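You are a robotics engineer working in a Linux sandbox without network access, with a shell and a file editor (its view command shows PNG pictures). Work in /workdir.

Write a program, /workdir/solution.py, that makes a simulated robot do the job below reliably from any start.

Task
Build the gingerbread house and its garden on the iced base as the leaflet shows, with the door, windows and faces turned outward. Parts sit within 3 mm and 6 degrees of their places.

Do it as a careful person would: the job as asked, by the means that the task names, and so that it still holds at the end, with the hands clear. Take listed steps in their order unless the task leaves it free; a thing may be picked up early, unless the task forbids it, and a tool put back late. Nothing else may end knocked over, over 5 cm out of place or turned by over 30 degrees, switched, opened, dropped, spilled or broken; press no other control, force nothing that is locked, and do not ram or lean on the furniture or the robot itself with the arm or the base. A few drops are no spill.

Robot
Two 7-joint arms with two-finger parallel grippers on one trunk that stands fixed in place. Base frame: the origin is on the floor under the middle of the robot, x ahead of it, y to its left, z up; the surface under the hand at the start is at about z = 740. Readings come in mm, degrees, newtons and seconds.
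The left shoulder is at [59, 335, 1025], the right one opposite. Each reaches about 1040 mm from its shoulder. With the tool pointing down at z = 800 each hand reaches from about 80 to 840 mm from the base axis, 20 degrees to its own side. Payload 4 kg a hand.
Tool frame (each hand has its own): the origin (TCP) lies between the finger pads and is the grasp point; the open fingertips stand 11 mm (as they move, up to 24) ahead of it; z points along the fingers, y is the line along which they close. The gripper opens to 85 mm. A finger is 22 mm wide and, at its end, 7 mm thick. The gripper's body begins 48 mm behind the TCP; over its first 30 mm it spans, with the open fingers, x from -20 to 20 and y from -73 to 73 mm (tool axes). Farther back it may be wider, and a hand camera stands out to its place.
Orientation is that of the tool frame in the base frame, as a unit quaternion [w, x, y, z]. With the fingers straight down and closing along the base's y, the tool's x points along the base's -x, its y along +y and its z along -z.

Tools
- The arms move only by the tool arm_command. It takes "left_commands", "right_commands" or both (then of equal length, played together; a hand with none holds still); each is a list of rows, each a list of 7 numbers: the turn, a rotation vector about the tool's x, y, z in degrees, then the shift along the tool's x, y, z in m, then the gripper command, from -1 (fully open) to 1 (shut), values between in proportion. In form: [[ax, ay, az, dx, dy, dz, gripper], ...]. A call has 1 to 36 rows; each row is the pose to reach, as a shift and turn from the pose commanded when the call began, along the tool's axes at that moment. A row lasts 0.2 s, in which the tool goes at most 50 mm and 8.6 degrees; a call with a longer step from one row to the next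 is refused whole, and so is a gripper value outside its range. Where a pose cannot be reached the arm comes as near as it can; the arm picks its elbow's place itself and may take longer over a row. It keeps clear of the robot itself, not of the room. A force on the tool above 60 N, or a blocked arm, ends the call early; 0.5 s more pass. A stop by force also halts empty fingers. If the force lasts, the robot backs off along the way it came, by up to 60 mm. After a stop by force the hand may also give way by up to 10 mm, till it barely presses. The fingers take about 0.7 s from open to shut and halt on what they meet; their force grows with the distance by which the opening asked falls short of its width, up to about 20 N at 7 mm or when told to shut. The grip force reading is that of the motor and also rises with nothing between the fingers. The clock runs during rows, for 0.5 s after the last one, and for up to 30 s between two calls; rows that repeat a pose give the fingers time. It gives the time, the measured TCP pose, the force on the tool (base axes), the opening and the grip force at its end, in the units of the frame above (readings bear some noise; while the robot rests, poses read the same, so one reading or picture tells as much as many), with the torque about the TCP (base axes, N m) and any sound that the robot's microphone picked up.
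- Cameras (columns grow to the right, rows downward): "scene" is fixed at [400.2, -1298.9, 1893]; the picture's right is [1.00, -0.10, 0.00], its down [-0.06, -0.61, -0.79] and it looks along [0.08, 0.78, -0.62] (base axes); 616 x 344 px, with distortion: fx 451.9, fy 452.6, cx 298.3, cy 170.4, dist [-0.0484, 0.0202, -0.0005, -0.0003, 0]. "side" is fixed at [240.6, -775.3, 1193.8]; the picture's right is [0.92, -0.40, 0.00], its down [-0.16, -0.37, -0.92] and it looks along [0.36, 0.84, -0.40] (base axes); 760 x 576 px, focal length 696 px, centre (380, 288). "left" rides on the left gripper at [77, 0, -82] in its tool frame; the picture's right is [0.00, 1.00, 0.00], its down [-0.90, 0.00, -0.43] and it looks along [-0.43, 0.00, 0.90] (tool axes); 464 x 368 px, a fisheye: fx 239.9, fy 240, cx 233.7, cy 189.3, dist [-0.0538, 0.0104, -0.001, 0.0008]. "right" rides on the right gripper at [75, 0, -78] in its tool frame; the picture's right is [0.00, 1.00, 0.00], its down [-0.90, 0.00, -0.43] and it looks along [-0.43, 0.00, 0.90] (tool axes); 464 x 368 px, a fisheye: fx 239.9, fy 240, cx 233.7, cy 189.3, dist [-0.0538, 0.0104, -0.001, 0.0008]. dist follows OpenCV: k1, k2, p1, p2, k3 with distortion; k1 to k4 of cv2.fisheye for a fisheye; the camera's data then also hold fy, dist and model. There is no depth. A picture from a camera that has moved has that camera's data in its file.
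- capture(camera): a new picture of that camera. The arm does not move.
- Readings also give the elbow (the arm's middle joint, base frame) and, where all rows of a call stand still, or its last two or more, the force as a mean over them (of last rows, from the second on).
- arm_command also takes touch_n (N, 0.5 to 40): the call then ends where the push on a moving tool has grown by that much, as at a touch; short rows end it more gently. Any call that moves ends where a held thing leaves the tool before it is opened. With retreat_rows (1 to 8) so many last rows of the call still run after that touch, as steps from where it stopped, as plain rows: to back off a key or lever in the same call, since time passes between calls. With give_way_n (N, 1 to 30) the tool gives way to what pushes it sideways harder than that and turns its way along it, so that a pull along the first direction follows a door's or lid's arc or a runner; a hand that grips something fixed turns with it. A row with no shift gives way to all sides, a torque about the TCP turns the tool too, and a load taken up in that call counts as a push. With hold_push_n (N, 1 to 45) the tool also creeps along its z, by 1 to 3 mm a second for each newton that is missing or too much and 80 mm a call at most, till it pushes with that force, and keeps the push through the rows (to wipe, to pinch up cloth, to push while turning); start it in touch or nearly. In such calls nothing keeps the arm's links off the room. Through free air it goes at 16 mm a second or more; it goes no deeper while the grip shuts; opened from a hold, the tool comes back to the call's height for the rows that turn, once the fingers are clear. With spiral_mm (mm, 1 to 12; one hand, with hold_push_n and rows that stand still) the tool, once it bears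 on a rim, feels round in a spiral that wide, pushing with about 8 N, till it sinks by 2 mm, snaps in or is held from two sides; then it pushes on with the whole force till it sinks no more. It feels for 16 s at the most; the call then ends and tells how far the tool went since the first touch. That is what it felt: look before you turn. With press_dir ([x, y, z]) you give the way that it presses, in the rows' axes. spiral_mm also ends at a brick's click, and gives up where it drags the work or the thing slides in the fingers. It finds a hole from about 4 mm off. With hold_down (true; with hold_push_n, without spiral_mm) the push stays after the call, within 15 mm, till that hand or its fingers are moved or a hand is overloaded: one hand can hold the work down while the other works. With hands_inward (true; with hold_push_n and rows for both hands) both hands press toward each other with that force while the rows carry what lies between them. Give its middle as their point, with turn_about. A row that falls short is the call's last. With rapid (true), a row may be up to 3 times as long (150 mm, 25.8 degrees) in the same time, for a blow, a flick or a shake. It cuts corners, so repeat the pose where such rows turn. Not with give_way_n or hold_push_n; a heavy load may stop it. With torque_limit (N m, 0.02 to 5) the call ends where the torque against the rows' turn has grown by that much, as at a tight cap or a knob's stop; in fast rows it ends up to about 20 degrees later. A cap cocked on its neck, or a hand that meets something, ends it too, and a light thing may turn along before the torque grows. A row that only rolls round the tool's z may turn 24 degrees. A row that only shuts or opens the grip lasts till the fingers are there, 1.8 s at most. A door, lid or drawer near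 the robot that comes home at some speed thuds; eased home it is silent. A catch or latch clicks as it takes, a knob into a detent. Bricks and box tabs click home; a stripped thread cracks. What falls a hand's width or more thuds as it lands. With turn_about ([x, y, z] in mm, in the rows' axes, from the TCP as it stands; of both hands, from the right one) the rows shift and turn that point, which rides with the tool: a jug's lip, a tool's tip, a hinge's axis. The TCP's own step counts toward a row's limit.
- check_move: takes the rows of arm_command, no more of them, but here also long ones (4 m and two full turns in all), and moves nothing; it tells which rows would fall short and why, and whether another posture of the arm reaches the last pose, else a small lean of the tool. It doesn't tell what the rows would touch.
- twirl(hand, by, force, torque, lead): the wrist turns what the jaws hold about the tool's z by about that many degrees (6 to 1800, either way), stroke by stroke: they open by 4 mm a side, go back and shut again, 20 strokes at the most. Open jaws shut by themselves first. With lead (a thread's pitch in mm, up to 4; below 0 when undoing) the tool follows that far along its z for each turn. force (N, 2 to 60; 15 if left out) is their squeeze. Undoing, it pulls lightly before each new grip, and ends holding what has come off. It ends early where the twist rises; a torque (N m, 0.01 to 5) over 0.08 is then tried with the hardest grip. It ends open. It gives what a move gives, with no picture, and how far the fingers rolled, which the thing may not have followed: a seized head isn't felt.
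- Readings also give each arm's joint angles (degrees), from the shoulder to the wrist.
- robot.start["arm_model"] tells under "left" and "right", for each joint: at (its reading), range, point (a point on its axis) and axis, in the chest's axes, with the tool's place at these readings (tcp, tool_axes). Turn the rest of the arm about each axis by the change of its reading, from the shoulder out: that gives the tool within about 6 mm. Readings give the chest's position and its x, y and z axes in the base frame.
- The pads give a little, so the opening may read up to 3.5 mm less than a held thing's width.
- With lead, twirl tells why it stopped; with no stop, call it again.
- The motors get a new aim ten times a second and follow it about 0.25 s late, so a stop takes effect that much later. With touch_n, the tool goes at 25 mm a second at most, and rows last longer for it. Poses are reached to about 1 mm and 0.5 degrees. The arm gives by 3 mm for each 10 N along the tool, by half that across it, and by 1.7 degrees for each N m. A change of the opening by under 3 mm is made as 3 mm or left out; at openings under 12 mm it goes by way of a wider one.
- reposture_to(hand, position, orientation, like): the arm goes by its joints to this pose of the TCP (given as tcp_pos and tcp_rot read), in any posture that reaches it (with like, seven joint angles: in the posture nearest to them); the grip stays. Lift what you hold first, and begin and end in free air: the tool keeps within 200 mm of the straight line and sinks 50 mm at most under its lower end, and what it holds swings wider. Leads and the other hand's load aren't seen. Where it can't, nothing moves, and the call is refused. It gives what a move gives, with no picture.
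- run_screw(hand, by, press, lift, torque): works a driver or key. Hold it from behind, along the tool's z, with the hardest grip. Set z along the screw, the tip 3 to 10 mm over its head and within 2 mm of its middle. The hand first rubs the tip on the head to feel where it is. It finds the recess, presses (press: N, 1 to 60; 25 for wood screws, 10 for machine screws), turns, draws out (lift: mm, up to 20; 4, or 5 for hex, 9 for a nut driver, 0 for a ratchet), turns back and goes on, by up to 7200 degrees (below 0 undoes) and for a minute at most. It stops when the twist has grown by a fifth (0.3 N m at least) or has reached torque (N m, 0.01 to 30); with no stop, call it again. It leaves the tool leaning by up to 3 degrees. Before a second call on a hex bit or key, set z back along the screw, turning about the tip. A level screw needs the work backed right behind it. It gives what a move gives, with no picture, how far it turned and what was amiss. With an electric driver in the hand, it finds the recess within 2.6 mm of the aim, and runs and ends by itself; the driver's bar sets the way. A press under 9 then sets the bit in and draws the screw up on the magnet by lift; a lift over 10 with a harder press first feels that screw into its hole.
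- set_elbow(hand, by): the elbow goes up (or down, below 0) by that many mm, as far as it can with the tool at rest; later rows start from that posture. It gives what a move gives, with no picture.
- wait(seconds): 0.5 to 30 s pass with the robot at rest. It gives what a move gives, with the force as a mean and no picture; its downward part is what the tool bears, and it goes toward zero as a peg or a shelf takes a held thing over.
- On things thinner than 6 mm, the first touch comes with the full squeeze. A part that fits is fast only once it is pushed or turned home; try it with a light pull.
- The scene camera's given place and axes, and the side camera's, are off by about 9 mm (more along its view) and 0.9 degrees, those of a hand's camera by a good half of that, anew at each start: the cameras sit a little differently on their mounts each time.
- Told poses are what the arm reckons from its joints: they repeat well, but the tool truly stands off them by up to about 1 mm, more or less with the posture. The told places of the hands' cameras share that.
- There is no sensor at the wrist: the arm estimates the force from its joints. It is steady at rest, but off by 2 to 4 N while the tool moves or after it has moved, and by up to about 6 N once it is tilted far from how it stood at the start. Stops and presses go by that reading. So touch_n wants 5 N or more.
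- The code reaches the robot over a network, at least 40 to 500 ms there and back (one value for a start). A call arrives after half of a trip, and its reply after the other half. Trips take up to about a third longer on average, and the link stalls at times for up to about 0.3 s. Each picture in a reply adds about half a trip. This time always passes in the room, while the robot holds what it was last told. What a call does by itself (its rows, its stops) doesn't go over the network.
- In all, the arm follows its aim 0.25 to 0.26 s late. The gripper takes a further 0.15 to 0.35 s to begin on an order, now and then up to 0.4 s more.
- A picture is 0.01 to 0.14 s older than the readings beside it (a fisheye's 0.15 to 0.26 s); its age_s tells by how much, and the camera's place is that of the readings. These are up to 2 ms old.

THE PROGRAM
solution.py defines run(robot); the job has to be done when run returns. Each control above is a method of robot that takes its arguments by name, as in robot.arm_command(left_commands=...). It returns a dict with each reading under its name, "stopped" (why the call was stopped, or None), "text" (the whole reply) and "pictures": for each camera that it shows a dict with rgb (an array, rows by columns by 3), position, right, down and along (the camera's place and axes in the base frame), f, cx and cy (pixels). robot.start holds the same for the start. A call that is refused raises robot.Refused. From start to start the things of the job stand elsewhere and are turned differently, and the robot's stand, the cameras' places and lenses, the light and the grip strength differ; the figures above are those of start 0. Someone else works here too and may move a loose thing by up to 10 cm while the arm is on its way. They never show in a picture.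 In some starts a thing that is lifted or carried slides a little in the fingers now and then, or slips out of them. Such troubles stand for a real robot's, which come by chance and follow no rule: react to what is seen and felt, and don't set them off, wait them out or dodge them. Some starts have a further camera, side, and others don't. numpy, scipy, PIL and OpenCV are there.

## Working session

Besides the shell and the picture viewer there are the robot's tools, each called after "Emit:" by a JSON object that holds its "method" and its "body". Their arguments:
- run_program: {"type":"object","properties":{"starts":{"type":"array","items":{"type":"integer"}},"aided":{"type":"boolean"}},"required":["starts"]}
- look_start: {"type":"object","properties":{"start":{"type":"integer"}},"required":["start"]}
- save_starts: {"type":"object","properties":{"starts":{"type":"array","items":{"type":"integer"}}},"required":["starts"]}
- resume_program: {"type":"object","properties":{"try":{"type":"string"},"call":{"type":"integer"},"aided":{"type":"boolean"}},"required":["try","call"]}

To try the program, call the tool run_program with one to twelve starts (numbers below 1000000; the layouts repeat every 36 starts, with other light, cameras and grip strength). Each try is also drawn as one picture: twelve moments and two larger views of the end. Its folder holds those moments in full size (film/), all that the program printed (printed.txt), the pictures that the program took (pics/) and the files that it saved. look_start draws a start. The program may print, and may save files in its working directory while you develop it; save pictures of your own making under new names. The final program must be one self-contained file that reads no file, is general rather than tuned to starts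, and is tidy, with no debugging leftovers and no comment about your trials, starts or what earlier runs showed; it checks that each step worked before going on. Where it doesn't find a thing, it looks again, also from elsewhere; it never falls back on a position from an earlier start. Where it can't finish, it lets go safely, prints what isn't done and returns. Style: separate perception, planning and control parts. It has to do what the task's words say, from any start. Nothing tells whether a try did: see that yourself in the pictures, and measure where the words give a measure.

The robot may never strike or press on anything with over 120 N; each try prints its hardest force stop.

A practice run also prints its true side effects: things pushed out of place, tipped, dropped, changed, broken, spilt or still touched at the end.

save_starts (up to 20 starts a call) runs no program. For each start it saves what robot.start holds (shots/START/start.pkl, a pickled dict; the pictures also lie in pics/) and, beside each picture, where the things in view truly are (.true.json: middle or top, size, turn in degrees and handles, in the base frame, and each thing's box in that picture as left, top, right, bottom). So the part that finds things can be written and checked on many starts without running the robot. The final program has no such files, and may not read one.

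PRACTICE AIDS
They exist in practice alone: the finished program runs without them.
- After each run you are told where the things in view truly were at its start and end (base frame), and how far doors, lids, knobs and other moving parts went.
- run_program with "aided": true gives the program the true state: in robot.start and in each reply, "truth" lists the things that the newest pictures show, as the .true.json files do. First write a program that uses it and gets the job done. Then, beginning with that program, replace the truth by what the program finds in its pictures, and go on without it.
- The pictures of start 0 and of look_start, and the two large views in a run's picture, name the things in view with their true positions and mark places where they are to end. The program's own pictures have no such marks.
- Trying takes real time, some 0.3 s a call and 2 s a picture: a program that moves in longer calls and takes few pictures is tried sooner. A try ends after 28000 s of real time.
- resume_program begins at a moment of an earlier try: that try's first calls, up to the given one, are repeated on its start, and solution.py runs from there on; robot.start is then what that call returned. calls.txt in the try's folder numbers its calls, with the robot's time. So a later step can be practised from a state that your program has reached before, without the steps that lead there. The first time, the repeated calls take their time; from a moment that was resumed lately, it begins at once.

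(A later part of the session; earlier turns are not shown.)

```bash
cd /workdir && cat src/6_job.py
```

```text
# =====================================================================================
# The job
# =====================================================================================

NOWHERE = frame(x=-5000)
NUDGES = [(0, 0), (0, 0), (1.8, 0), (-1.8, 0), (0, 1.4), (0, -1.4)]
CALIBRATION_VIEWS = [(160, 130), (70, 65), (130, 0), (70, -65), (110, -130)]
LOOKOUTS = [(500, 210), (680, 100), (420, 400), (680, 380), (380, 60)]


def persist(action, tries):
    """Does an action, and again after each setback."""
    for _ in range(tries):
        try:
            return action()
        except Setback as setback:
            reason = str(setback)
            print("Setback: %s." % reason)
    raise Trouble(reason)


class Builder:
    def __init__(self, robot):
        readings = dict(robot.start)
        self.arms = {side: Arm(robot, side, readings) for side in SHOULDERS}
        self.arms["left"].other, self.arms["right"].other = self.arms["right"], self.arms["left"]
        self.scene, self.steps, self.filled = Scene(), leaflet_steps(), {}
        self.origin = None, None    # where the part in the hand came from
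        self.misplaced = None       # a part and its place, while it is being set again
        self.base = self.scene.add(Thing("base", BASE, NOWHERE))
        for name, contents in RACK_CONTENTS.items():
            rack = self.scene.add(Thing(name, RACK, NOWHERE))
            for entry in contents:
                self.scene.add(Thing(*entry, rack))
        for name, model in (("first roof", ROOF), ("second roof", ROOF), ("leaflet", LEAFLET)):
            self.scene.add(Thing(name, model, NOWHERE))
        self.stick = self.scene.add(Thing("peppermint stick", STICK, NOWHERE))

    # ---- Looking

    def use(self, side):
        """Gives one arm, with the other out of its way."""
        self.park(self.arms[side].other)
        return self.arms[side]

    def park(self, arm):
        spot = np.array([380.0, 620.0 * arm.sign, 1090.0])
        if norm(arm.pose[:3, 3] - spot) > 30:
            arm.travel(tool_pose(arm.side, spot, -UP, np.clip(arm.twist, -140, 140)), self.scene)

    def look_at(self, side, target, distance, twist_angle=None, tilt=(0.0, 0.0, 0.0)):
        arm = self.use(side)
        twist_angle = np.clip(arm.twist, -140, 140) if twist_angle is None else twist_angle
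        arm.travel(gaze(side, target, distance, twist_angle, tilt), self.scene, None if arm.load else 85.0)
        return arm.look()

    def look_around(self, near):
        """Pictures of the whole table, one by one, beginning near a point."""
        spots = [np.array([x, y * sign, TABLE_Z]) for x, y in LOOKOUTS for sign in (1, -1)]
        for spot in sorted(spots, key=lambda spot: norm(spot - near)):
            yield self.look_at("left" if spot[1] > 0 else "right", spot, 260)

    def search(self, thing):
        """Finds a thing that lies on the table."""
        if thing is not self.stick and thing.model not in FOOTPRINTS:
            raise Trouble("the %s has fallen over" % thing.name)
        for view in self.look_around(thing.pose[:3, 3]):
            if self.spot_stick([view]) if thing is self.stick else locate(self.scene, [view], thing):
                return
        raise Trouble("the %s was not found" % thing.name)

    def spot_stick(self, views):
        pose = find_stick(self.scene, views)
        if pose is not None:
            same_way = pose[:3, 0] @ self.stick.pose[:3, 0] > 0
            self.stick.put(pose if same_way else along_line(pose[:3, 3], -pose[:3, 0]), None)
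        return pose is not None

    def raise_hands(self):
        for arm in sorted(self.arms.values(), key=lambda arm: arm.sign * arm.pose[1, 3]):
            arm.travel(tool_pose(arm.side, np.array([500.0, 210.0 * arm.sign, 1160.0]), -UP, 145.0 * arm.sign), self.scene)

    def survey(self):
        """Finds all things from high above, then works out the errors of arms and cameras at the base."""
        self.raise_hands()
        overviews = [arm.look() for arm in self.arms.values()]
        things = [thing for thing in self.scene if thing.model in FOOTPRINTS]
        for thing in [thing for thing in things if not locate(self.scene, overviews, thing)]:
            self.search(thing)
        views = [self.look_at(side, self.base.pose[:3, 3], distance, angle * self.arms[side].sign, 0.25 * direction(90 + 144 * k))
                 for side in ("right", "left") for k, (distance, angle) in enumerate(CALIBRATION_VIEWS)]
        before = [(arm.calibration, arm.calibration.values) for arm in self.arms.values()]
        calibrate(views + overviews, self.scene, False)
        if min(calibrate(views + overviews, self.scene, not lies_on_stick(self.base))[:len(views)]) < 0.5:
            for calibration, values in before:
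                calibration.values = values
            raise Setback("the base could not be measured")
        for thing in things[1:]:
            locate(self.scene, overviews, thing)
            thing.put(on_table(thing.model, thing.pose), None)
        self.stick.put(NOWHERE, None)
        if not lies_on_stick(self.base):
            self.spot_stick(views + overviews)

    def anchor_base(self):
        """Measures the base anew after it has moved."""
        self.search(self.base)
        side = min(self.arms, key=lambda side: self.arms[side].load is not None)
        views = [self.look_at(side, self.base.pose[:3, 3], 190, angle) for angle in (-70, 70)]
        if not confirm(self.scene, views, self.base):
            raise Setback("the base does not keep still")

    def sight(self, view, part):
        """Refits a part that is to be picked up. Tells whether it was seen."""
        if part is self.stick:
            return self.spot_stick([view])
        support = part.parent or part
        if support is not self.base and not confirm(self.scene, [view], support):
            return False
        if part.parent:
            sigma = IN_HOLE if part.model is CANE else IN_SLOT if support is self.base else IN_RACK
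            fit = self.scene.fit([view], part, sigma, (12, 6, 3, 2))
            part.correct(fit.change)
            return fit.score > 0.3
        return True

    # ---- Handling

    def pick(self, pick):
        """Takes hold of a part."""
        arm, part, hold = self.use(pick.side), pick.part, pick.hold
        tip = np.array([0.0, 0.0, fingertip(hold.wide)])

        def above(rise):
            tool = pick.tool(pick.lean, rise)
            return within_reach(arm.side, tool, apply(tool, tip))

        expected = part.pose
        arm.travel(above(55), self.scene, pick.opening(pick.lean))
        if not self.sight(arm.look(), part):
            self.search(part.parent or part)
            raise Setback("the %s was not in its place" % part.name)
        if max(gap(expected, part.pose)) > 12:
            raise Setback("the %s has moved" % part.name)
        if pick.opening(pick.lean) > arm.asked + 3:
            arm.grip(pick.opening(pick.lean))
        arm.follow([above(40)], 15)
        if arm.follow([above(rise) for rise in (25, 15, 0)], 3.5, touch_n=TOUCH):
            arm.follow([above(rise) for rise in (15, 25, 55)], 10)
            raise Setback("the hand touched something at the %s" % part.name)
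        if arm.asked > hold.wide + 3:
            arm.grip(hold.wide)
        if not arm.grasp(hold):
            arm.follow([above(rise) for rise in (15, 25, 55)], 10)
            raise Setback("the hand missed the %s" % part.name)
        error = to_step(inverse(arm.pose) @ pick.tool(pick.lean)) * (1, 0, 1, 0, 1, 0)
        self.origin = part.parent, part.local
        part.parent, part.local, arm.load = arm, from_step(error) @ inverse(hold.tool), part

    def seat(self, plan, support):
        """Where the held part is let go."""
        goal = (support.pose if support else np.eye(4)) @ plan.goal
        guides = [(self.scene[name].pose, self.base.pose @ pose) for name, pose in map(self.filled.get, plan.place.guides)]
        return guided(goal, plan.pick.part.model, guides) @ plan.place.release

    def watch(self, plan, support):
        """Measures the held part and what it goes into, with the hand's own camera. False if the base is not there."""
        arm, part = self.arms[plan.pick.side], plan.pick.part
        view = arm.look()
        if support is self.base and not register(self.scene, view):
            return False
        for name in plan.place.guides:
            self.sight(view, self.scene[self.filled[name][0]])
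        if plan.pick.hold.by_faces:
            part.correct(self.scene.fit([view], part, SIDEWAYS, (6, 3, 2), arm.pose @ frame(z=12)).change)
            measure_edge_on(self.scene, view, part, arm.pose, SLIPS)
        else:
            measure_in_hand(self.scene, view, part, arm.pose)
        if part.model is CANE and support is self.base:
            measure_stem(self.scene, view, part)
        return True

    def line_up(self, plan, support):
        """Holds the part over its place and measures both, again if they were far from where they were thought to be."""
        arm, part = self.arms[plan.pick.side], plan.pick.part
        for _ in range(4):
            hover = self.seat(plan, support) @ plan.hover
            if max(gap(part.pose, hover)) > 12:
                self.use(arm.side).travel(hover @ inverse(part.local), self.scene)
            else:
                arm.follow([hover @ inverse(part.local)], 5)
            if not self.watch(plan, support):
                self.anchor_base()
            elif gap(part.pose, self.seat(plan, support) @ plan.hover)[0] < 4:
                return

    def went_in(self, plan, goal):
        """Tells whether the held part is well into its place. One that missed has slid up between the fingers."""
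        arm, part, seen = self.arms[plan.pick.side], plan.pick.part, True
        if plan.pick.hold.by_faces:
            measure_edge_on(self.scene, arm.look(), part, arm.pose, RISES)
        elif part.model is not STICK:
            seen = measure(self.scene, arm.look(), part, UPWARD)
        return (inverse(goal) @ part.pose)[2, 3] < (0.6 if seen else 0.25) * min(plan.place.depth, TAB_DEPTH)

    def put(self, plan, support):
        """Brings the held part to its place and lets go once it is in."""
        arm, part, place = self.arms[plan.pick.side], plan.pick.part, plan.place
        for nudge in NUDGES:
            self.line_up(plan, support)
            goal, held = self.seat(plan, support) @ frame(*nudge), part.local
            arm.follow([goal @ plan.over(place.depth + rise) @ inverse(held) for rise in (HOVER, 3)], 5)
            way = [(goal @ plan.over(rise) - part.pose)[:3, 3] for rise in (place.entry + 1, 0)]
            arm.shift(way, 2.5, touch_n=TOUCH)
            stop = (inverse(goal) @ part.pose)[2, 3]
            if self.went_in(plan, goal):
                return self.let_go(plan.pick, support)
            part.local = held @ frame(z=np.clip(max(place.entry, TAB_DEPTH) + 2 - stop, 0, (inverse(held) @ part.local)[2, 3]))
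            arm.shift([goal[:3, 2] * (place.depth + HOVER - (inverse(goal) @ part.pose)[2, 3])], 5)
        raise Setback("the %s does not go in" % part.name)

    def let_go(self, pick, support):
        arm = self.arms[pick.side]
        away = arm.unload(support).pose[:3, :3] @ pick.hold.way_out
        arm.grip(pick.hold.loose)
        back = shifted(arm.pose, away * 50)
        arm.follow([shifted(arm.pose, away * 25), within_reach(arm.side, back, back[:3, 3])], 10)

    def spin(self, cane, angle):
        """Turns a cane in its hole."""
        pick, rack = spinning_pick(self.scene, cane, angle), cane.parent
        self.pick(pick)
        self.arms[pick.side].follow([spun(cane.pose, part) @ inverse(cane.local) for part in np.linspace(0, angle, 13)[1:]], 5)
        self.let_go(pick, rack)

    def carry(self, plan, support):
        """Takes a part to a place, or back to where it was if that fails."""
        arm, part = self.arms[plan.pick.side], plan.pick.part
        try:
            if plan.pick.spin:
                self.spin(part, plan.pick.spin)
                plan.pick.spin = 0
            self.pick(plan.pick)
            arm.carry_off(self.seat(plan, support) @ plan.hover @ inverse(part.local), self.scene)
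            self.put(plan, support)
        except Dropped:
            self.search(part)
            raise
        except Trouble:
            origin, local = self.origin
            with contextlib.suppress(Trouble):
                if arm.load:
                    self.put(Plan(plan.pick, Place("old place", part.model, [local]), local), origin)
            if arm.load:
                self.set_down(arm)
                raise Trouble("the %s had to be laid aside" % part.name) from None
            raise

    def set_down(self, arm):
        """Lowers a part that can go nowhere onto a free spot of the table, or else onto what lies under it."""
        def drop():
            return UP * (TABLE_Z - apply(arm.load.pose, arm.load.model.cloud)[:, 2].min())

        with contextlib.suppress(Trouble):
            across = (parking_places(self.scene, np.zeros(3))[0].poses[0] - arm.load.pose)[:3, 3] * (1, 1, 0)
            arm.travel(shifted(arm.pose, across + drop() + UP * 25), self.scene)
        with contextlib.suppress(Trouble):
            if arm.load:
                arm.shift([drop()], 3.5, touch_n=TOUCH)
                arm.unload(None)
            arm.grip(arm.opening + 12)
            arm.shift([UP * 40], 8)

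    def check(self, plan):
        """Tells whether a part that was let go sits in its place; None if it cannot be seen."""
        arm, part = self.arms[plan.pick.side], plan.pick.part
        part.put(self.seat(plan, self.base) @ inverse(plan.place.release), self.base)
        verdict, goal = None, plan.goal @ frame(*part.model.middle)
        for pose in itertools.islice(viewpoints(self.scene, arm.side, arm.twist, part), 3):
            arm.travel(pose, self.scene, 85.0)
            view = arm.look()
            if register(self.scene, view) and measure(self.scene, view, part, ROD_LET_GO.get(part.model, LET_GO)):
                error = to_step(inverse(goal) @ part.local @ frame(*part.model.middle))
                verdict = bool(np.less((norm(error[:2]), norm(error[3:])), plan.place.slack).all() and -4 < error[2] < 2.5)
                if verdict:
                    break
        return verdict

    def move_base(self, move):
        """Moves the base over the table and measures it anew."""
        if move is None:
            raise Trouble("the base cannot be moved")
        hands, before = [(self.arms[side], tool) for side, tool in move.tools.items()], self.base.pose
        arm, line = self.use(hands[0][0].side), unit(move.shift)
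        for hand, tool in hands:
            above = shifted(tool, UP * 40)
            hand.travel(within_reach(hand.side, above, above[:3, 3]), self.scene, 85.0)
        if register(self.scene, arm.look()) and max(gap(before, self.base.pose)) < 3:
            if not any(hand.follow([shifted(tool, UP * 20), tool], 4, touch_n=TOUCH) for hand, tool in hands):
                if len(hands) == 2:
                    arm.heave(move.shift)
                else:
                    arm.shift([move.shift + line * Move.GAP], 5, touch_n=2 * TOUCH)
                self.base.put(shifted(before, line * ((arm.pose - hands[0][1])[:3, 3] @ line - Move.GAP)), None)
            for hand, tool in hands:
                back = 6 * unit((tool - before)[:3, 3] * (1, 1, 0))
                hand.shift([back, back + UP * 25], 6)
        persist(self.anchor_base if self.filled else self.survey, 3)

    # ---- The steps

    def level_base(self):
        """Gets the stick from under the base, if it lies there."""
        for _ in range(12):
            if not lies_on_stick(self.base):
                return
            self.move_base(baring_move(self.scene))
        raise Trouble("the stick cannot be got from under the base")

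    def make_room(self):
        """Moves the stick out of the way, and the base to where all its places are within reach."""
        for _ in range(5):
            if not in_work_area(self.stick.pose[:3, 3]):
                self.search(self.stick)
            push = reaching_push(self.scene, self.steps, [self.stick])
            shift = push.shift if push else np.zeros(3)
            if min(stick_margins(self.scene, shift)) < STICK_ROOM:
                if plan := parking_plan(self.scene, shift, picks_for(self.scene, self.stick)):
                    self.carry(plan, None)
                elif stick_margins(self.scene, shift)[2] < 30:
                    push = freeing_push(self.scene)
            if push is None:
                return
            self.move_base(push)

    def best_plan(self, parts, places):
        plans = step_plans(self.scene, parts, places, self.base.pose)
        return pair_up(plans, self.base.pose)[0][1] or pair_up(plans, self.base.pose, 1.035)[0][1]

    def fill_next(self):
        """Fills one of the places of the first step that is not done."""
        places, used = self.open_steps()[0], [name for name, _ in self.filled.values()]
        parts = [thing for thing in self.scene if thing.model is places[0].model and thing.name not in used]
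        plan = self.best_plan(*self.misplaced or (parts, places))
        if plan is None:
            if push := reaching_push(self.scene, self.open_steps()):
                self.move_base(push)
            raise Setback("the %s is out of reach" % places[0].name)
        self.carry(plan, self.base)
        verdict, pair = self.check(plan), ([plan.pick.part], [plan.place])
        if verdict is False and not self.misplaced and self.best_plan(*pair):
            self.misplaced = pair
            raise Setback("the %s does not sit in its place" % plan.place.name)
        if verdict is None and plan.pick.part.model not in ROD_LET_GO:
            raise Trouble("the %s is not seen in its place" % plan.place.name)
        if not verdict:
            print("The %s could not be confirmed in its place." % plan.place.name)
        self.filled[plan.place.name], self.misplaced = (plan.pick.part.name, plan.goal), None

    def open_steps(self):
        steps = ([place for place in places if place.name not in self.filled] for places in self.steps)
        return [places for places in steps if places]

    def build(self):
        try:
            persist(self.survey, 3)
            persist(self.level_base, 6)
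            persist(self.make_room, 5)
            while self.open_steps():
                persist(self.fill_next, 6)
        except Trouble as trouble:
            missing = [place.name for places in self.open_steps() for place in places]
            print("Stopped: %s. Not done: %s." % (trouble, ", ".join(missing)))
        with contextlib.suppress(Trouble):
            self.raise_hands()


def run(robot):
    Builder(robot).build()
```

```bash
cd /workdir && cat src/3_perception.py
```

```text
# =====================================================================================
# Perception
# =====================================================================================

WORK_AREA = ((200.0, 960.0), (-660.0, 660.0))

# How far a thing may be from where it is thought to be, along and about its axes
FLAT = (6, 6, 0.02, 0.01, 0.01, 1.5)
STEADY = (0.12, 0.12, 0.01, 0.01, 0.01, 0.03)
IN_RACK = (0.2, 0.1, 0.1, 4, 0.1, 0.1)
IN_SLOT = (0.7, 0.7, 0.2, 4, 0.2, 0.6)
IN_HOLE = (0.5, 0.5, 0.2, 2.5, 2.5, 2)
IN_HAND = (4, 1.5, 4, 0.5, 4, 0.5)
SIDEWAYS = (0.01, 2, 0.01, 0.4, 0.01, 0.3)
UPWARD = (0.3, 0.3, 8, 0.1, 0.1, 0.1)
LET_GO = (2, 2, 2, 3, 2, 2)

# A picture tells little about how far off a round rod is
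ROD_IN_HAND = {CANE: (4, 1, 0.3, 0.01, 0.01, 5), STICK: (0.5, 1, 0.3, 0.01, 1, 0.5)}
ROD_LET_GO = {CANE: IN_HOLE, STICK: (0.5, 2, 0.5, 0.01, 1, 2)}

# How a cookie may slide between the fingers: when it is carried, and when it misses its slot
SLIPS = list(itertools.product(np.arange(-8, 8.1, 0.5), [0], (-8, -4, 0, 2)))
RISES = [(0, 0, z) for z in range(13)]

# How things look from above: size, colours, colours beside them, headings to try, further turns that look alike
FOOTPRINTS = {BASE: (BASE_SIZE, WHITE, GREY | TAN, range(0, 180, 5), (0, 180)),
              RACK: (RACK_SIZE, TAN, PALE, range(0, 180, 5), (0, 90, 180, 270)),
              ROOF: (ROOF_SIZE, BROWN | RED, GREY, range(0, 180, 5), (0, 180)),
              LEAFLET: (LEAFLET_FOOT, WHITE, GREY, range(-120, -55, 5), (0,))}


def in_work_area(point):
    return all(low < value < high for value, (low, high) in zip(point, WORK_AREA))


def classify(rgb, table_colour):
    """The colour class of every pixel, judged against the colour of the table."""
    level = np.log((rgb + 3) / (table_colour + 3))
    warm, yellow, light = level[..., 0] - level[..., 1], level[..., 1] - level[..., 2], level[..., 1]
    rules = [((warm < -0.18) & (yellow > 0.1), GREEN),
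             ((warm > 0.13) & (yellow < 0.4 * warm) & (level[..., 0] > -1.0), RED),
             ((warm > 0.37) | ((warm > 0.27) & (light < -0.9)), BROWN),
             (light < -0.85, DARK),
             ((warm > 0.13) & (yellow > 0.2), TAN),
             (light > 0.22, WHITE)]
    return np.select(*zip(*rules), GREY).astype(np.uint8)


class Calibration:
    """How one arm's joints and its camera stand off from what the robot tells."""

    SIGMA = np.r_[5.0, 5.0, 9.0, [0.6] * 3, [0.1] * 7]

    def __init__(self, arm_model, chest):
        self.model, self.chest = arm_model, chest
        self.values = np.zeros(13)
        self.table_colour = None

    def joint_axes(self, angles):
        """A point on each joint's axis and its direction, in the base frame."""
        pose, points, axes = self.chest, [], []
        for point, axis, at, angle in zip(self.model["point"], self.model["axis"], self.model["at"], angles):
            points.append(apply(pose, point))
            axes.append(pose[:3, :3] @ unit(axis))
            pose = turned(pose, axes[-1] * (angle - at), points[-1])
        return np.array(points), np.array(axes)

    def bend(self, joints):
        """The motion that takes a told pose of the hand to the true one."""
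        points, axes = joints
        turns = self.values[6:, None] * axes
        return from_step(np.r_[np.cross(points, np.radians(turns)).sum(0), turns.sum(0)])


class View:
    """One picture of a hand's camera, with the solids of the hands that may stand in it."""

    def __init__(self, picture, calibration, angles, hands):
        self.calibration, self.joints = calibration, calibration.joint_axes(angles)
        axes = Rotation.from_matrix(np.array([picture[k] for k in ("right", "down", "along")]).T)
        self.told = make_pose(axes.as_matrix(), picture["position"])
        self.focal = np.array([picture["f"], picture.get("fy", picture["f"])])
        self.centre = np.array([picture["cx"], picture["cy"]])
        self.distortion = np.array(picture["dist"][:4], float)
        self.rgb, self.hands = np.asarray(picture["rgb"], np.float32), hands
        self.update()
        if calibration.table_colour is None:
            calibration.table_colour = self.table_colour()
        self.labels = classify(cv2.GaussianBlur(self.rgb, (3, 3), 0.6), calibration.table_colour)

    def update(self, correction=np.eye(4)):
        """Takes up the arm's newest calibration."""
        self.pose = correction @ self.calibration.bend(self.joints) @ self.told @ from_step(self.calibration.values[:6])
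        self.eye = self.pose[:3, 3]

    def project(self, points):
        local = (points - self.eye) @ self.pose[:3, :3]
        radius = np.hypot(local[..., 0], local[..., 1]) + 1e-9
        angle = np.arctan2(radius, local[..., 2])
        bent = angle * np.polyval(np.r_[self.distortion[::-1], 1], angle ** 2)
        return local[..., :2] * (bent / radius)[..., None] * self.focal + self.centre

    def rays(self, pixels):
        flat = (pixels - self.centre) / self.focal
        bent = angle = norm(flat, axis=-1, keepdims=True) + 1e-9
        for _ in range(6):
            angle = bent / np.polyval(np.r_[self.distortion[::-1], 1], angle ** 2)
        return np.concatenate([flat / bent * np.sin(angle), np.cos(angle)], -1) @ self.pose[:3, :3].T

    def at_height(self, pixels, z):
        rays = self.rays(pixels)
        return self.eye + rays * ((z - self.eye[2]) / rays[..., 2])[..., None]

    def shows(self, pixels, margin=5):
        size = np.array(self.rgb.shape[1::-1])
        inside = (pixels > margin).all(-1) & (pixels < size - 1 - margin).all(-1)
        return inside & (norm(pixels - self.centre, axis=-1) < self.focal[0] * 0.98 - margin)

    def sample(self, image, pixels, mode=cv2.INTER_NEAREST):
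        pixels = np.clip(pixels, -1e3, 1e4).astype(np.float32)
        return cv2.remap(image, pixels[..., 0], pixels[..., 1], mode)

    def labels_at(self, points):
        """The colour class in which a grid of points appears; 0 outside the picture."""
        pixels = self.project(points)
        return self.sample(self.labels, pixels) * self.shows(pixels)

    def table_colour(self):
        pixels = self.project(plan_grid(((280, 700), (-450, 450)), 8, TABLE_Z))
        colours = self.sample(self.rgb, pixels)[self.shows(pixels)]
        colours = colours[(np.ptp(colours, axis=1) < 0.2 * colours.max(1)) & (colours.min(1) > 70)]
        return np.median(colours[colours[:, 1] <= np.percentile(colours[:, 1], 70)], axis=0)

    def first_hits(self, things, rays):
        return first_hits(solids_of(things) + self.hands, self.eye, rays)

    def visible(self, features, things):
        """Those of the features that this picture should show clearly."""
        point, tangent, _, first, second = features.vectors.transpose(1, 0, 2)
        sight = unit(self.eye - point)
        facing = np.where(features.codes[:, 0] == OUTLINE, dot(first, sight) * dot(second, sight) < 0, dot(first, sight) > 0.3)
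        keep = facing & (np.abs(dot(tangent, sight)) < 0.97) & self.shows(self.project(point))
        features, sight = features[keep], sight[keep]
        point, tangent, outward, first, _ = features.vectors.transpose(1, 0, 2)
        outline = features.codes[:, 0] == OUTLINE
        across = unit(np.cross(tangent, sight))
        across *= np.sign(dot(across, outward))[:, None]
        features.vectors[outline, 2] = across[outline]
        pixel_size = norm(self.eye - point, axis=1, keepdims=True) / self.focal[0]
        probes = point + np.where(outline[:, None], 2.5 * pixel_size * across, 0.5 * first)
        entry, behind = self.first_hits(things, probes - self.eye)
        return features[(entry > 0.998) & ~(outline & (np.where(behind, behind, GREY) & ~features.codes[:, 2] > 0))]

    def match(self, features, radius):
        """Looks across each feature for its change of colour.

        Gives which were found, how many pixels off, and how that offset grows with a shift and a
        turn (about the origin of the base frame) of the feature.
        """
        point, tangent, outward = features.vectors.transpose(1, 0, 2)[:3]
        pixel = self.project(point)
        slopes = np.stack([self.project(point + 0.1 * axis) - pixel for axis in np.eye(3)], -1) / 0.1
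        normal = unit(np.einsum("nij,nj->ni", slopes, tangent))[:, ::-1] * [1, -1]
        normal *= np.sign(dot(normal, np.einsum("nij,nj->ni", slopes, outward)))[:, None]
        gradient = np.einsum("ni,nij->nj", normal, slopes)
        offsets = np.arange(-radius - 5, radius + 5.1, 0.5)
        line = pixel[:, None] + normal[:, None] * offsets[:, None]
        colours, labels = self.sample(self.rgb, line, cv2.INTER_LINEAR), self.sample(self.labels, line)
        near = np.exp(-(offsets[10:-10] / radius) ** 2)
        found, offset = find_edges(colours, labels, features.codes, near)
        lines = features.codes[:, 0] == LINE
        found[lines], offset[lines] = find_lines(colours[lines], labels[lines], features.codes[lines], near)
        return found, offset / 2 + offsets[0], np.c_[gradient, np.radians(np.cross(point, gradient))]


def window(profiles, shift):
    """The searched part of profiles that have ten spare samples at each end, moved by some samples."""
    return profiles[:, 10 + shift:profiles.shape[1] - 10 + shift]


def around(profiles, best, reach):
    return profiles[np.arange(len(best))[:, None], best[:, None] + np.arange(-reach, reach + 1)]


def find_edges(colours, labels, codes, weight):
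    """In each profile, the step from the inside colours to the outside colours, to a fraction of a sample."""
    inside, outside = labels & codes[:, 1:2] > 0, labels & codes[:, 2:3] > 0
    fits = (sum(window(inside, -k) * 1 for k in range(2, 7)) >= 2) & (sum(window(outside, k) * 1 for k in range(2, 7)) >= 3)
    strength = fits * norm(window(colours, 2) - window(colours, -2), axis=2) * weight
    best = strength.argmax(1) + 10
    part = around(colours, best, 5)
    start, step = part[:, :2].mean(1), part[:, -2:].mean(1) - part[:, :2].mean(1)
    share = np.clip(dot(part - start[:, None], step[:, None]) / (dot(step, step)[:, None] + 1), 0, 1)
    return (strength.max(1) > 4) & (norm(step, axis=1) > 15), best + 5.5 - share.sum(1)


def find_lines(colours, labels, codes, weight):
    """In each profile, the middle of a light line on the outside colours."""
    blue, outside = colours[..., 2], labels & codes[:, 2:3] > 0
    fits = np.all([sum(window(outside, s * k) * 1 for k in range(5, 11)) >= 2 for s in (-1, 1)], axis=0)
    strength = fits * (window(blue, 0) - np.maximum(window(blue, -8), window(blue, 8))) * weight
    best = strength.argmax(1) + 10
    part = around(blue, best, 8)
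    part = np.maximum(part - (part.max(1) + part.min(1))[:, None] / 2, 0) + 1e-6
    return strength.max(1) > 10, best + part @ np.arange(-8, 9) / part.sum(1)


def plan_grid(area, spacing, z):
    x, y = np.meshgrid(*(np.arange(a, b, spacing) for a, b in area), indexing="ij")
    return np.stack([x, y, np.full(x.shape, z)], -1).astype(float)


def twist_map(pose):
    """Turns a step in the axes of a pose into a shift and a turn about the base frame's origin."""
    rotation, result = pose[:3, :3], np.zeros((6, 6))
    result[:3, :3] = result[3:, 3:] = rotation
    result[:3, 3:] = np.radians(np.cross(pose[:3, 3], rotation.T).T)
    return result


def solve_robustly(rows, offsets, sigma, so_far, scale):
    """The step that best explains the offsets, outliers aside, for unknowns with a known spread."""
    rows, known = rows * sigma, so_far / np.maximum(sigma, 1e-9)
    step, weight = np.zeros(len(sigma)), np.ones(len(offsets))
    for width in (4 * scale, 2 * scale, scale, scale):
        weight = 1.5 / (1 + ((offsets - rows @ step) / width) ** 2)
        step = np.linalg.solve((rows.T * weight) @ rows + np.eye(len(sigma)), (rows.T * weight) @ offsets - known)
    return step * sigma


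class Fit:
    """The motion that brings a model onto a picture, and the share of its features that then agree."""

    def __init__(self, change=np.eye(4), step=np.zeros(6), hits=0, count=0):
        self.change, self.step, self.hits, self.count = change, step, hits, count
        self.score = hits / max(count, 20)


class Scene:
    """What is known of the things on the table."""

    def __init__(self):
        self.things = {}

    def __getitem__(self, name):
        return self.things[name]

    def __iter__(self):
        return iter(self.things.values())

    def add(self, thing):
        self.things[thing.name] = thing
        return thing

    def copy(self):
        scene = Scene()
        for thing in self:
            scene.add(Thing(thing.name, thing.model, thing.pose)).put(thing.pose, scene.things.get(getattr(thing.parent, "name", None)))
        return scene

    def family(self, thing):
        return [thing] + [other for other in self if other.parent is thing]

    def cloud(self, without=()):
        return np.vstack([np.zeros((0, 3))] + [apply(t.pose, t.model.cloud) for t in self if t not in without])

    def fit(self, views, thing, sigma, radii, about=None, start=np.eye(4), members=None):
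        """Fits a thing with all that stands on it, without changing it.

        sigma is the expected error along and about the axes of the pose 'about'; radii are the
        search widths in pixels; start is a motion to try first.
        """
        local, sigma = thing.local, np.array(sigma, float)
        about = start @ (thing.pose if about is None else about)
        members = members or self.family(thing)
        things = list(dict.fromkeys(list(self) + members))
        total, change, seen = np.zeros(6), start, None
        for k, radius in enumerate(list(radii) + [2]):
            if seen is None or k == len(radii) - 1:
                thing.correct(change)
                features = sum((t.model.features.moved(t.pose) for t in members), Features())
                seen = [(view, view.visible(features, things).moved(inverse(change))) for view in views]
                seen = [(view, chosen) for view, chosen in seen if len(chosen)]
                thing.local = local
                if not seen:
                    return Fit()
            found, offsets, rows = map(np.concatenate, zip(*(v.match(f.moved(change), radius) for v, f in seen)))
            if k == len(radii):
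                return Fit(change, total, int((found & (np.abs(offsets) < 1.2)).sum()), len(found))
            total += solve_robustly(rows[found] @ twist_map(about), offsets[found], sigma, total, max(0.6, radius / 5))
            change = about @ from_step(total) @ inverse(about) @ start


def calibrate(views, scene, level):
    """Finds the errors of the arms and their cameras, and the base's pose, from pictures of its slots."""
    base = scene["base"]
    owners = list(dict.fromkeys(view.calibration for view in views))
    sigma = np.concatenate([[20.0, 20.0, 0.02, 0.01, 0.01, 5.0] if level else [20.0] * 3 + [5.0] * 3]
                           + [Calibration.SIGMA] * len(owners))
    origin = frame(*base.pose[:2, 3], TABLE_Z + BASE_SIZE[2], rz=heading(base.pose)) if level else base.pose
    total = np.zeros(6)
    # Each picture is matched on its own first, so that large errors cannot mislead the common fit.
    guides = [scene.fit([view], base, (8, 8, 8, 1, 1, 2), (12, 6, 3)).change @ base.pose for view in views]
    for radius in (3, 3, 2, 2):
        base.put(origin @ from_step(total), None)
        all_rows, all_offsets, counts = [], [], []
        for view, guide in zip(views, guides or [base.pose] * len(views)):
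            seen = view.visible(SLOTS.features.moved(guide), list(scene)[1:])
            found, offsets, rows = view.match(seen, radius) if len(seen) else (np.zeros(0, bool), np.zeros(0), np.zeros((0, 6)))
            rows, offsets = rows[found], offsets[found]
            offsets = offsets + rows @ to_step(guide @ inverse(base.pose))
            points, axes = view.joints
            column = 6 + 13 * owners.index(view.calibration)
            full = np.zeros((len(rows), len(sigma)))
            full[:, :6] = rows @ twist_map(origin)
            full[:, column:column + 6] = -rows @ twist_map(view.pose)
            full[:, column + 6:column + 13] = -rows @ np.c_[np.radians(np.cross(points, axes)), axes].T
            all_rows.append(full), all_offsets.append(offsets), counts.append(len(seen))
        so_far = np.concatenate([total] + [owner.values for owner in owners])
        step = solve_robustly(np.vstack(all_rows), np.concatenate(all_offsets), sigma, so_far, 5.0 if guides else 0.6)
        total, guides = total + step[:6], None
        for k, owner in enumerate(owners):
            owner.values = owner.values + step[6 + 13 * k:19 + 13 * k]
        for view in views:
            view.update()
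    base.put(origin @ from_step(total), None)
    return [float((np.abs(offsets) < 0.8).sum()) / max(count, 20) for offsets, count in zip(all_offsets, counts)]


def find_rectangles(view, size, wanted, unwanted, angles):
    """Poses of the likeliest level rectangles of a colour."""
    spacing = 4.0
    grid = plan_grid(WORK_AREA, spacing, TABLE_Z + size[2])
    labels = view.labels_at(grid)
    evidence = (labels & wanted > 0).astype(np.float32) - (labels & unwanted > 0)
    half = int(math.hypot(*size[:2]) / 2 / spacing) + 6
    x, y = np.mgrid[-half:half + 1, -half:half + 1] * spacing
    scores = []
    for angle in angles:
        c, s = direction(angle)[:2]
        beyond = np.maximum(np.abs(c * x + s * y) - size[0] / 2, np.abs(c * y - s * x) - size[1] / 2)
        inside, ring = beyond < 0, (beyond >= 0) & (beyond < 18)
        kernel = (inside / inside.sum() - 0.6 * ring / ring.sum()).astype(np.float32)
        scores.append(cv2.filter2D(evidence, -1, kernel, borderType=cv2.BORDER_CONSTANT))
    best, turn, poses = np.max(scores, axis=0), np.argmax(scores, axis=0), []
    while len(poses) < 8 and best.max() > 0.45:
        cell = np.unravel_index(best.argmax(), best.shape)
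        poses.append(frame(*grid[cell], rz=angles[turn[cell]]))
        best[norm(grid - grid[cell], axis=2) < max(min(size[:2]) * 0.9, 80)] = 0
    return poses


def supports(scene, model):
    """The boards on which a thing may have come to lie."""
    return [thing for thing in scene if model is ROOF and thing.model in (BASE, RACK)]


def resting_poses(scene, model, pose):
    """How a thing may lie there: level on the table, on a board or across its edge."""
    flat, planes = on_table(model, pose), {(0.0, 0.0, 0.0)}
    underside, ground = plan_grid(model.bounds.T[:2] + (0, 1), 4.0, 1.0).reshape(-1, 3), 0.0
    for board in supports(scene, model):
        over = np.abs(apply(inverse(board.pose) @ flat, underside)) < board.model.bounds[1]
        ground = np.maximum(ground, over[:, :2].all(1) * (board.pose[2, 3] - TABLE_Z))
    for x, y in circle(0, 0, 8, 4) * int(np.any(ground)):
        planes.add(tuple(linprog((x, y, 1), -underside, -ground, bounds=(None, None)).x.round(3)))
    return [flat @ frame(z=z, rx=math.degrees(b), ry=-math.degrees(a)) for a, b, z in planes]


def best_fit(fits):
    return max(fits, key=lambda fit: fit.hits / (fit.count + 100), default=Fit())


def locate(scene, views, thing):
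    """Searches the pictures for a thing on the table, and moves it there. Tells whether it was found."""
    *footprint, turns = FOOTPRINTS[thing.model]
    others = scene.cloud(without=scene.family(thing) + supports(scene, thing.model))
    sigma = {BASE: (15, 15, 6, 3, 3, 5), LEAFLET: (15, 15, 0.1, 0.1, 0.1, 3)}.get(thing.model, (15, 15, 4, 0.7, 0.7, 5))
    fits = []
    for view in views:
        for pose, turn in itertools.product(find_rectangles(view, *footprint), turns):
            if (norm(others - pose[:3, 3], axis=1) > 30).all():
                for start in resting_poses(scene, thing.model, pose @ frame(rz=turn)):
                    in_line = shifted(start, view.at_height(view.project(pose[:3, 3]), max(start[2, 3], pose[2, 3])) - pose[:3, 3])
                    in_line[2] = start[2]
                    fits.append(scene.fit([view], thing, sigma, (10, 5, 3, 2), start=in_line @ inverse(thing.pose)))
    best = best_fit(fits)
    if best.hits >= 40 and best.score > 0.5:
        thing.correct(best.change)
        return True
    return False


def confirm(scene, views, thing):
    """Refits a thing that lies on the table. Tells whether it is about where it was thought to be."""
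    members = [member for member in scene.family(thing) if member.model not in (CANE, STICK)]
    fit = best_fit(scene.fit(views, thing, FLAT, (10, 5, 3, 2), None, start @ inverse(thing.pose), members)
                   for start in resting_poses(scene, thing.model, thing.pose))
    if fit.score > 0.5:
        thing.correct(fit.change)
    return fit.score > 0.5


def register(scene, view):
    """Lines a picture up with the base's slots, or follows a base that has slid a little. False if it is not there."""
    base = scene["base"]
    tight, loose = (scene.fit([view], base, sigma, radii, members=[Thing("slots", SLOTS, np.eye(4), base)])
                    for sigma, radii in ((STEADY, (2, 2)), (FLAT, (12, 6, 3, 2))))
    if loose.score > 0.5 and loose.hits > 1.3 * tight.hits + 15:
        base.correct(loose.change)
        return True
    view.update(inverse(tight.change))
    return tight.count < 40 or tight.score > 0.3


def measure(scene, view, part, sigma, about=None):
    """Refits a part. Tells whether it was seen."""
    if part.model is STICK:
        part.put(align_stick(view, part.pose), part.parent)
    fit = scene.fit([view], part, sigma, (12, 6, 3, 2), about)
    if fit.score > 0.4:
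        part.correct(fit.change)
    return fit.score > 0.4


def measure_in_hand(scene, view, part, tool):
    """Refits a held part, also one that has swung about the line along which the fingers close."""
    held, pads = part.local, tool @ frame(z=12)
    for swing in (0, 8, -8, 16, -16, 24, -24)[:1 if part.model in ROD_IN_HAND else None]:
        part.correct(pads @ frame(ry=swing) @ inverse(pads))
        if measure(scene, view, part, ROD_IN_HAND.get(part.model, IN_HAND), pads):
            return
        part.local = held


def measure_edge_on(scene, view, part, tool, slides):
    """Finds how a cookie has slid in its plane between the fingers, from where its brown ends in the picture."""
    fan = view.eye + np.array([(-math.sin(angle), 0, math.cos(angle)) for angle in np.arange(-0.3, 1.3, 0.002)]) @ tool[:3, :3].T * 140
    flat = apply(inverse(part.pose), fan) * (1, 0, 1)
    rays = apply(part.pose, np.r_[flat - (0, 1, 0), flat + (0, 1, 0)]) - view.eye
    labels, own = view.labels_at(view.eye + rays[None])[0], BROWN | GREEN
    behind, colours = first_hits(solids_of(thing for thing in scene if thing is not part), view.eye, rays)
    evidence = ((labels & own > 0) & (colours & own == 0)) * 1.0 - (labels & PALE > 0)
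    evidence = np.maximum(evidence, np.roll(evidence, -2))      # a blurred edge looks pale a little too early

    def worth(slide):
        covered = first_hits(solids_of([part]), view.eye - part.pose[:3, :3] @ slide, rays)[0] < behind
        return evidence[covered].sum() - np.abs(slide) @ (2.0, 0, 1.5)

    part.put(part.pose @ frame(*max(slides, key=worth)), part.parent)


def measure_stem(scene, view, cane):
    """Finds how a held cane has turned about its hook, from its pink and from how it covers the dark holes in the base."""
    base = scene["base"].pose
    pixels = view.project(apply(cane.pose, (0, 0, -TAB_DEPTH))).round() + np.mgrid[-22:23, -22:23].reshape(2, -1).T
    ground = apply(inverse(base), view.at_height(pixels, base[2, 3]))
    over_hole = np.min([norm(ground - (x, CANE_Y, 0), axis=1) for x in CANE_X], axis=0) < 4.8
    red, green, _ = view.sample(view.rgb, pixels[None])[0].T
    dark, rays = view.sample(view.labels, pixels[None])[0] & (BROWN | DARK | TAN) > 0, view.rays(pixels)
    pink = (red - green) / (red + green + 1)
    evidence = np.where(over_hole, 1 - 2.0 * dark, np.clip(8 * ~dark * (pink - np.median(pink[~dark])) - 0.15, -0.15, 0.3))

    def pose(turn):
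        return cane.pose @ frame(*HOOK, *turn) @ inverse(frame(*HOOK))

    def worth(turn):
        return evidence[np.isfinite(CANE.solids[0].entry(pose(turn), view.eye, rays))].sum() - 0.5 * norm(turn)

    best = np.zeros(2)
    for step in (1.5, 0.3):
        best = max(best + step * np.mgrid[-5:6, -5:6].reshape(2, -1).T, key=worth)
    cane.put(pose(best), cane.parent)


def red_streaks(scene, view):
    """For each straight red streak that no known thing explains: its length and the pixels at its two ends."""
    red = cv2.morphologyEx(np.uint8(view.labels == RED), cv2.MORPH_CLOSE, np.ones((3, 3)))
    count, blobs = cv2.connectedComponents(red)
    things = [thing for thing in scene if thing.model not in (BASE, STICK)]
    for k in range(1, count):
        pixels = np.argwhere(blobs == k)[:, ::-1].astype(float)
        pixels = pixels[view.shows(pixels) & (view.rays(pixels)[:, 2] < -0.4)]
        if len(pixels) >= 20 and np.isfinite(view.first_hits(things, view.rays(pixels))[0]).mean() < 0.4:
            points = view.at_height(pixels, TABLE_Z + 10)
            middle = points.mean(0)
            axes = np.linalg.svd(points - middle, full_matrices=False)[2]
            along, across = axes[:2] @ (points - middle).T
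            if across.std() < min(8.0, np.ptp(along) / 5) and in_work_area(middle):
                yield np.ptp(along), view.project(middle + np.outer([along.min(), along.max()], axes[0]))


def resting_heights(base, ends):
    """The heights of a stick's ends as it lies on the table, on the base or against its edge."""
    shares = np.linspace(0, 1, 51)
    points = apply(inverse(base.pose), ends[0] + np.outer(shares, ends[1] - ends[0]))
    over = shares[(np.abs(points[:, :2]) < np.array(BASE_SIZE[:2]) / 2 - 3).all(1)]
    if len(over) < 3 or over.min() <= 0.5 <= over.max():
        rise = np.full(2, len(over) >= 3)
    else:
        rise = np.array([0, 1 / over.min()] if over.min() > 0.5 else [1 / (1 - over.max()), 0])
    return TABLE_Z + STICK_RADIUS + BASE_SIZE[2] * rise


def align_stick(view, pose):
    """The stick's pose, moved along itself to where its red ends sharply; its other end may fade to white."""
    shifts, half, eye = np.arange(-30, 30, 0.25), STICK_LENGTH / 2, apply(inverse(pose), view.eye)
    drop = np.zeros(len(shifts))
    for end, step, across in itertools.product((-1, 1), (-3, -2, -1, 1, 2, 3), range(-6, 7, 2)):
        outline = half + STICK_RADIUS * abs(eye[0] - end * half) / norm(eye[1:])
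        line = np.outer(shifts + end * (outline + step), (1, 0, 0)) + (0, across, 0)
        red, green, blue = view.sample(view.rgb, view.project(apply(pose, line))[None], cv2.INTER_LINEAR)[0].T
        drop -= np.sign(step) * np.maximum(red - green - 2 * np.abs(green - blue), 0)
    return pose @ frame(shifts[drop.argmax()])


def stick_axis(pose, share=1.0, count=15):
    return apply(pose, np.outer(np.linspace(-share, share, count), (STICK_LENGTH / 2, 0, 0)))


def lies_on_stick(base):
    return slant(base.pose) > 0.8


def find_stick(scene, views):
    """The pose of the stick from the nearest picture that shows all of it lying, or None."""
    found, things = [], [thing for thing in scene if thing.model not in (BASE, STICK)]
    for view in views:
        for length, pixels in red_streaks(scene, view):
            if 0.62 < length / STICK_LENGTH < 1.25:
                ends = view.at_height(pixels, TABLE_Z + 13)
                for _ in range(3):
                    ends = view.at_height(view.project(ends), resting_heights(scene["base"], ends))
                    pose = align_stick(view, along_line(ends.mean(0), ends[1] - ends[0]))
                    ends = stick_axis(pose, count=2)
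                whole, middle = stick_axis(pose, 1.06), stick_axis(pose, 0.85)
                hits = np.r_[view.first_hits([], whole - view.eye)[0], view.first_hits(things, middle - view.eye)[0]]
                if view.shows(view.project(whole)).all() and (hits > 1).all():
                    found.append((norm(view.eye - pose[:3, 3]), pose))
    return min(found, key=lambda entry: entry[0], default=(0, None))[1]
```

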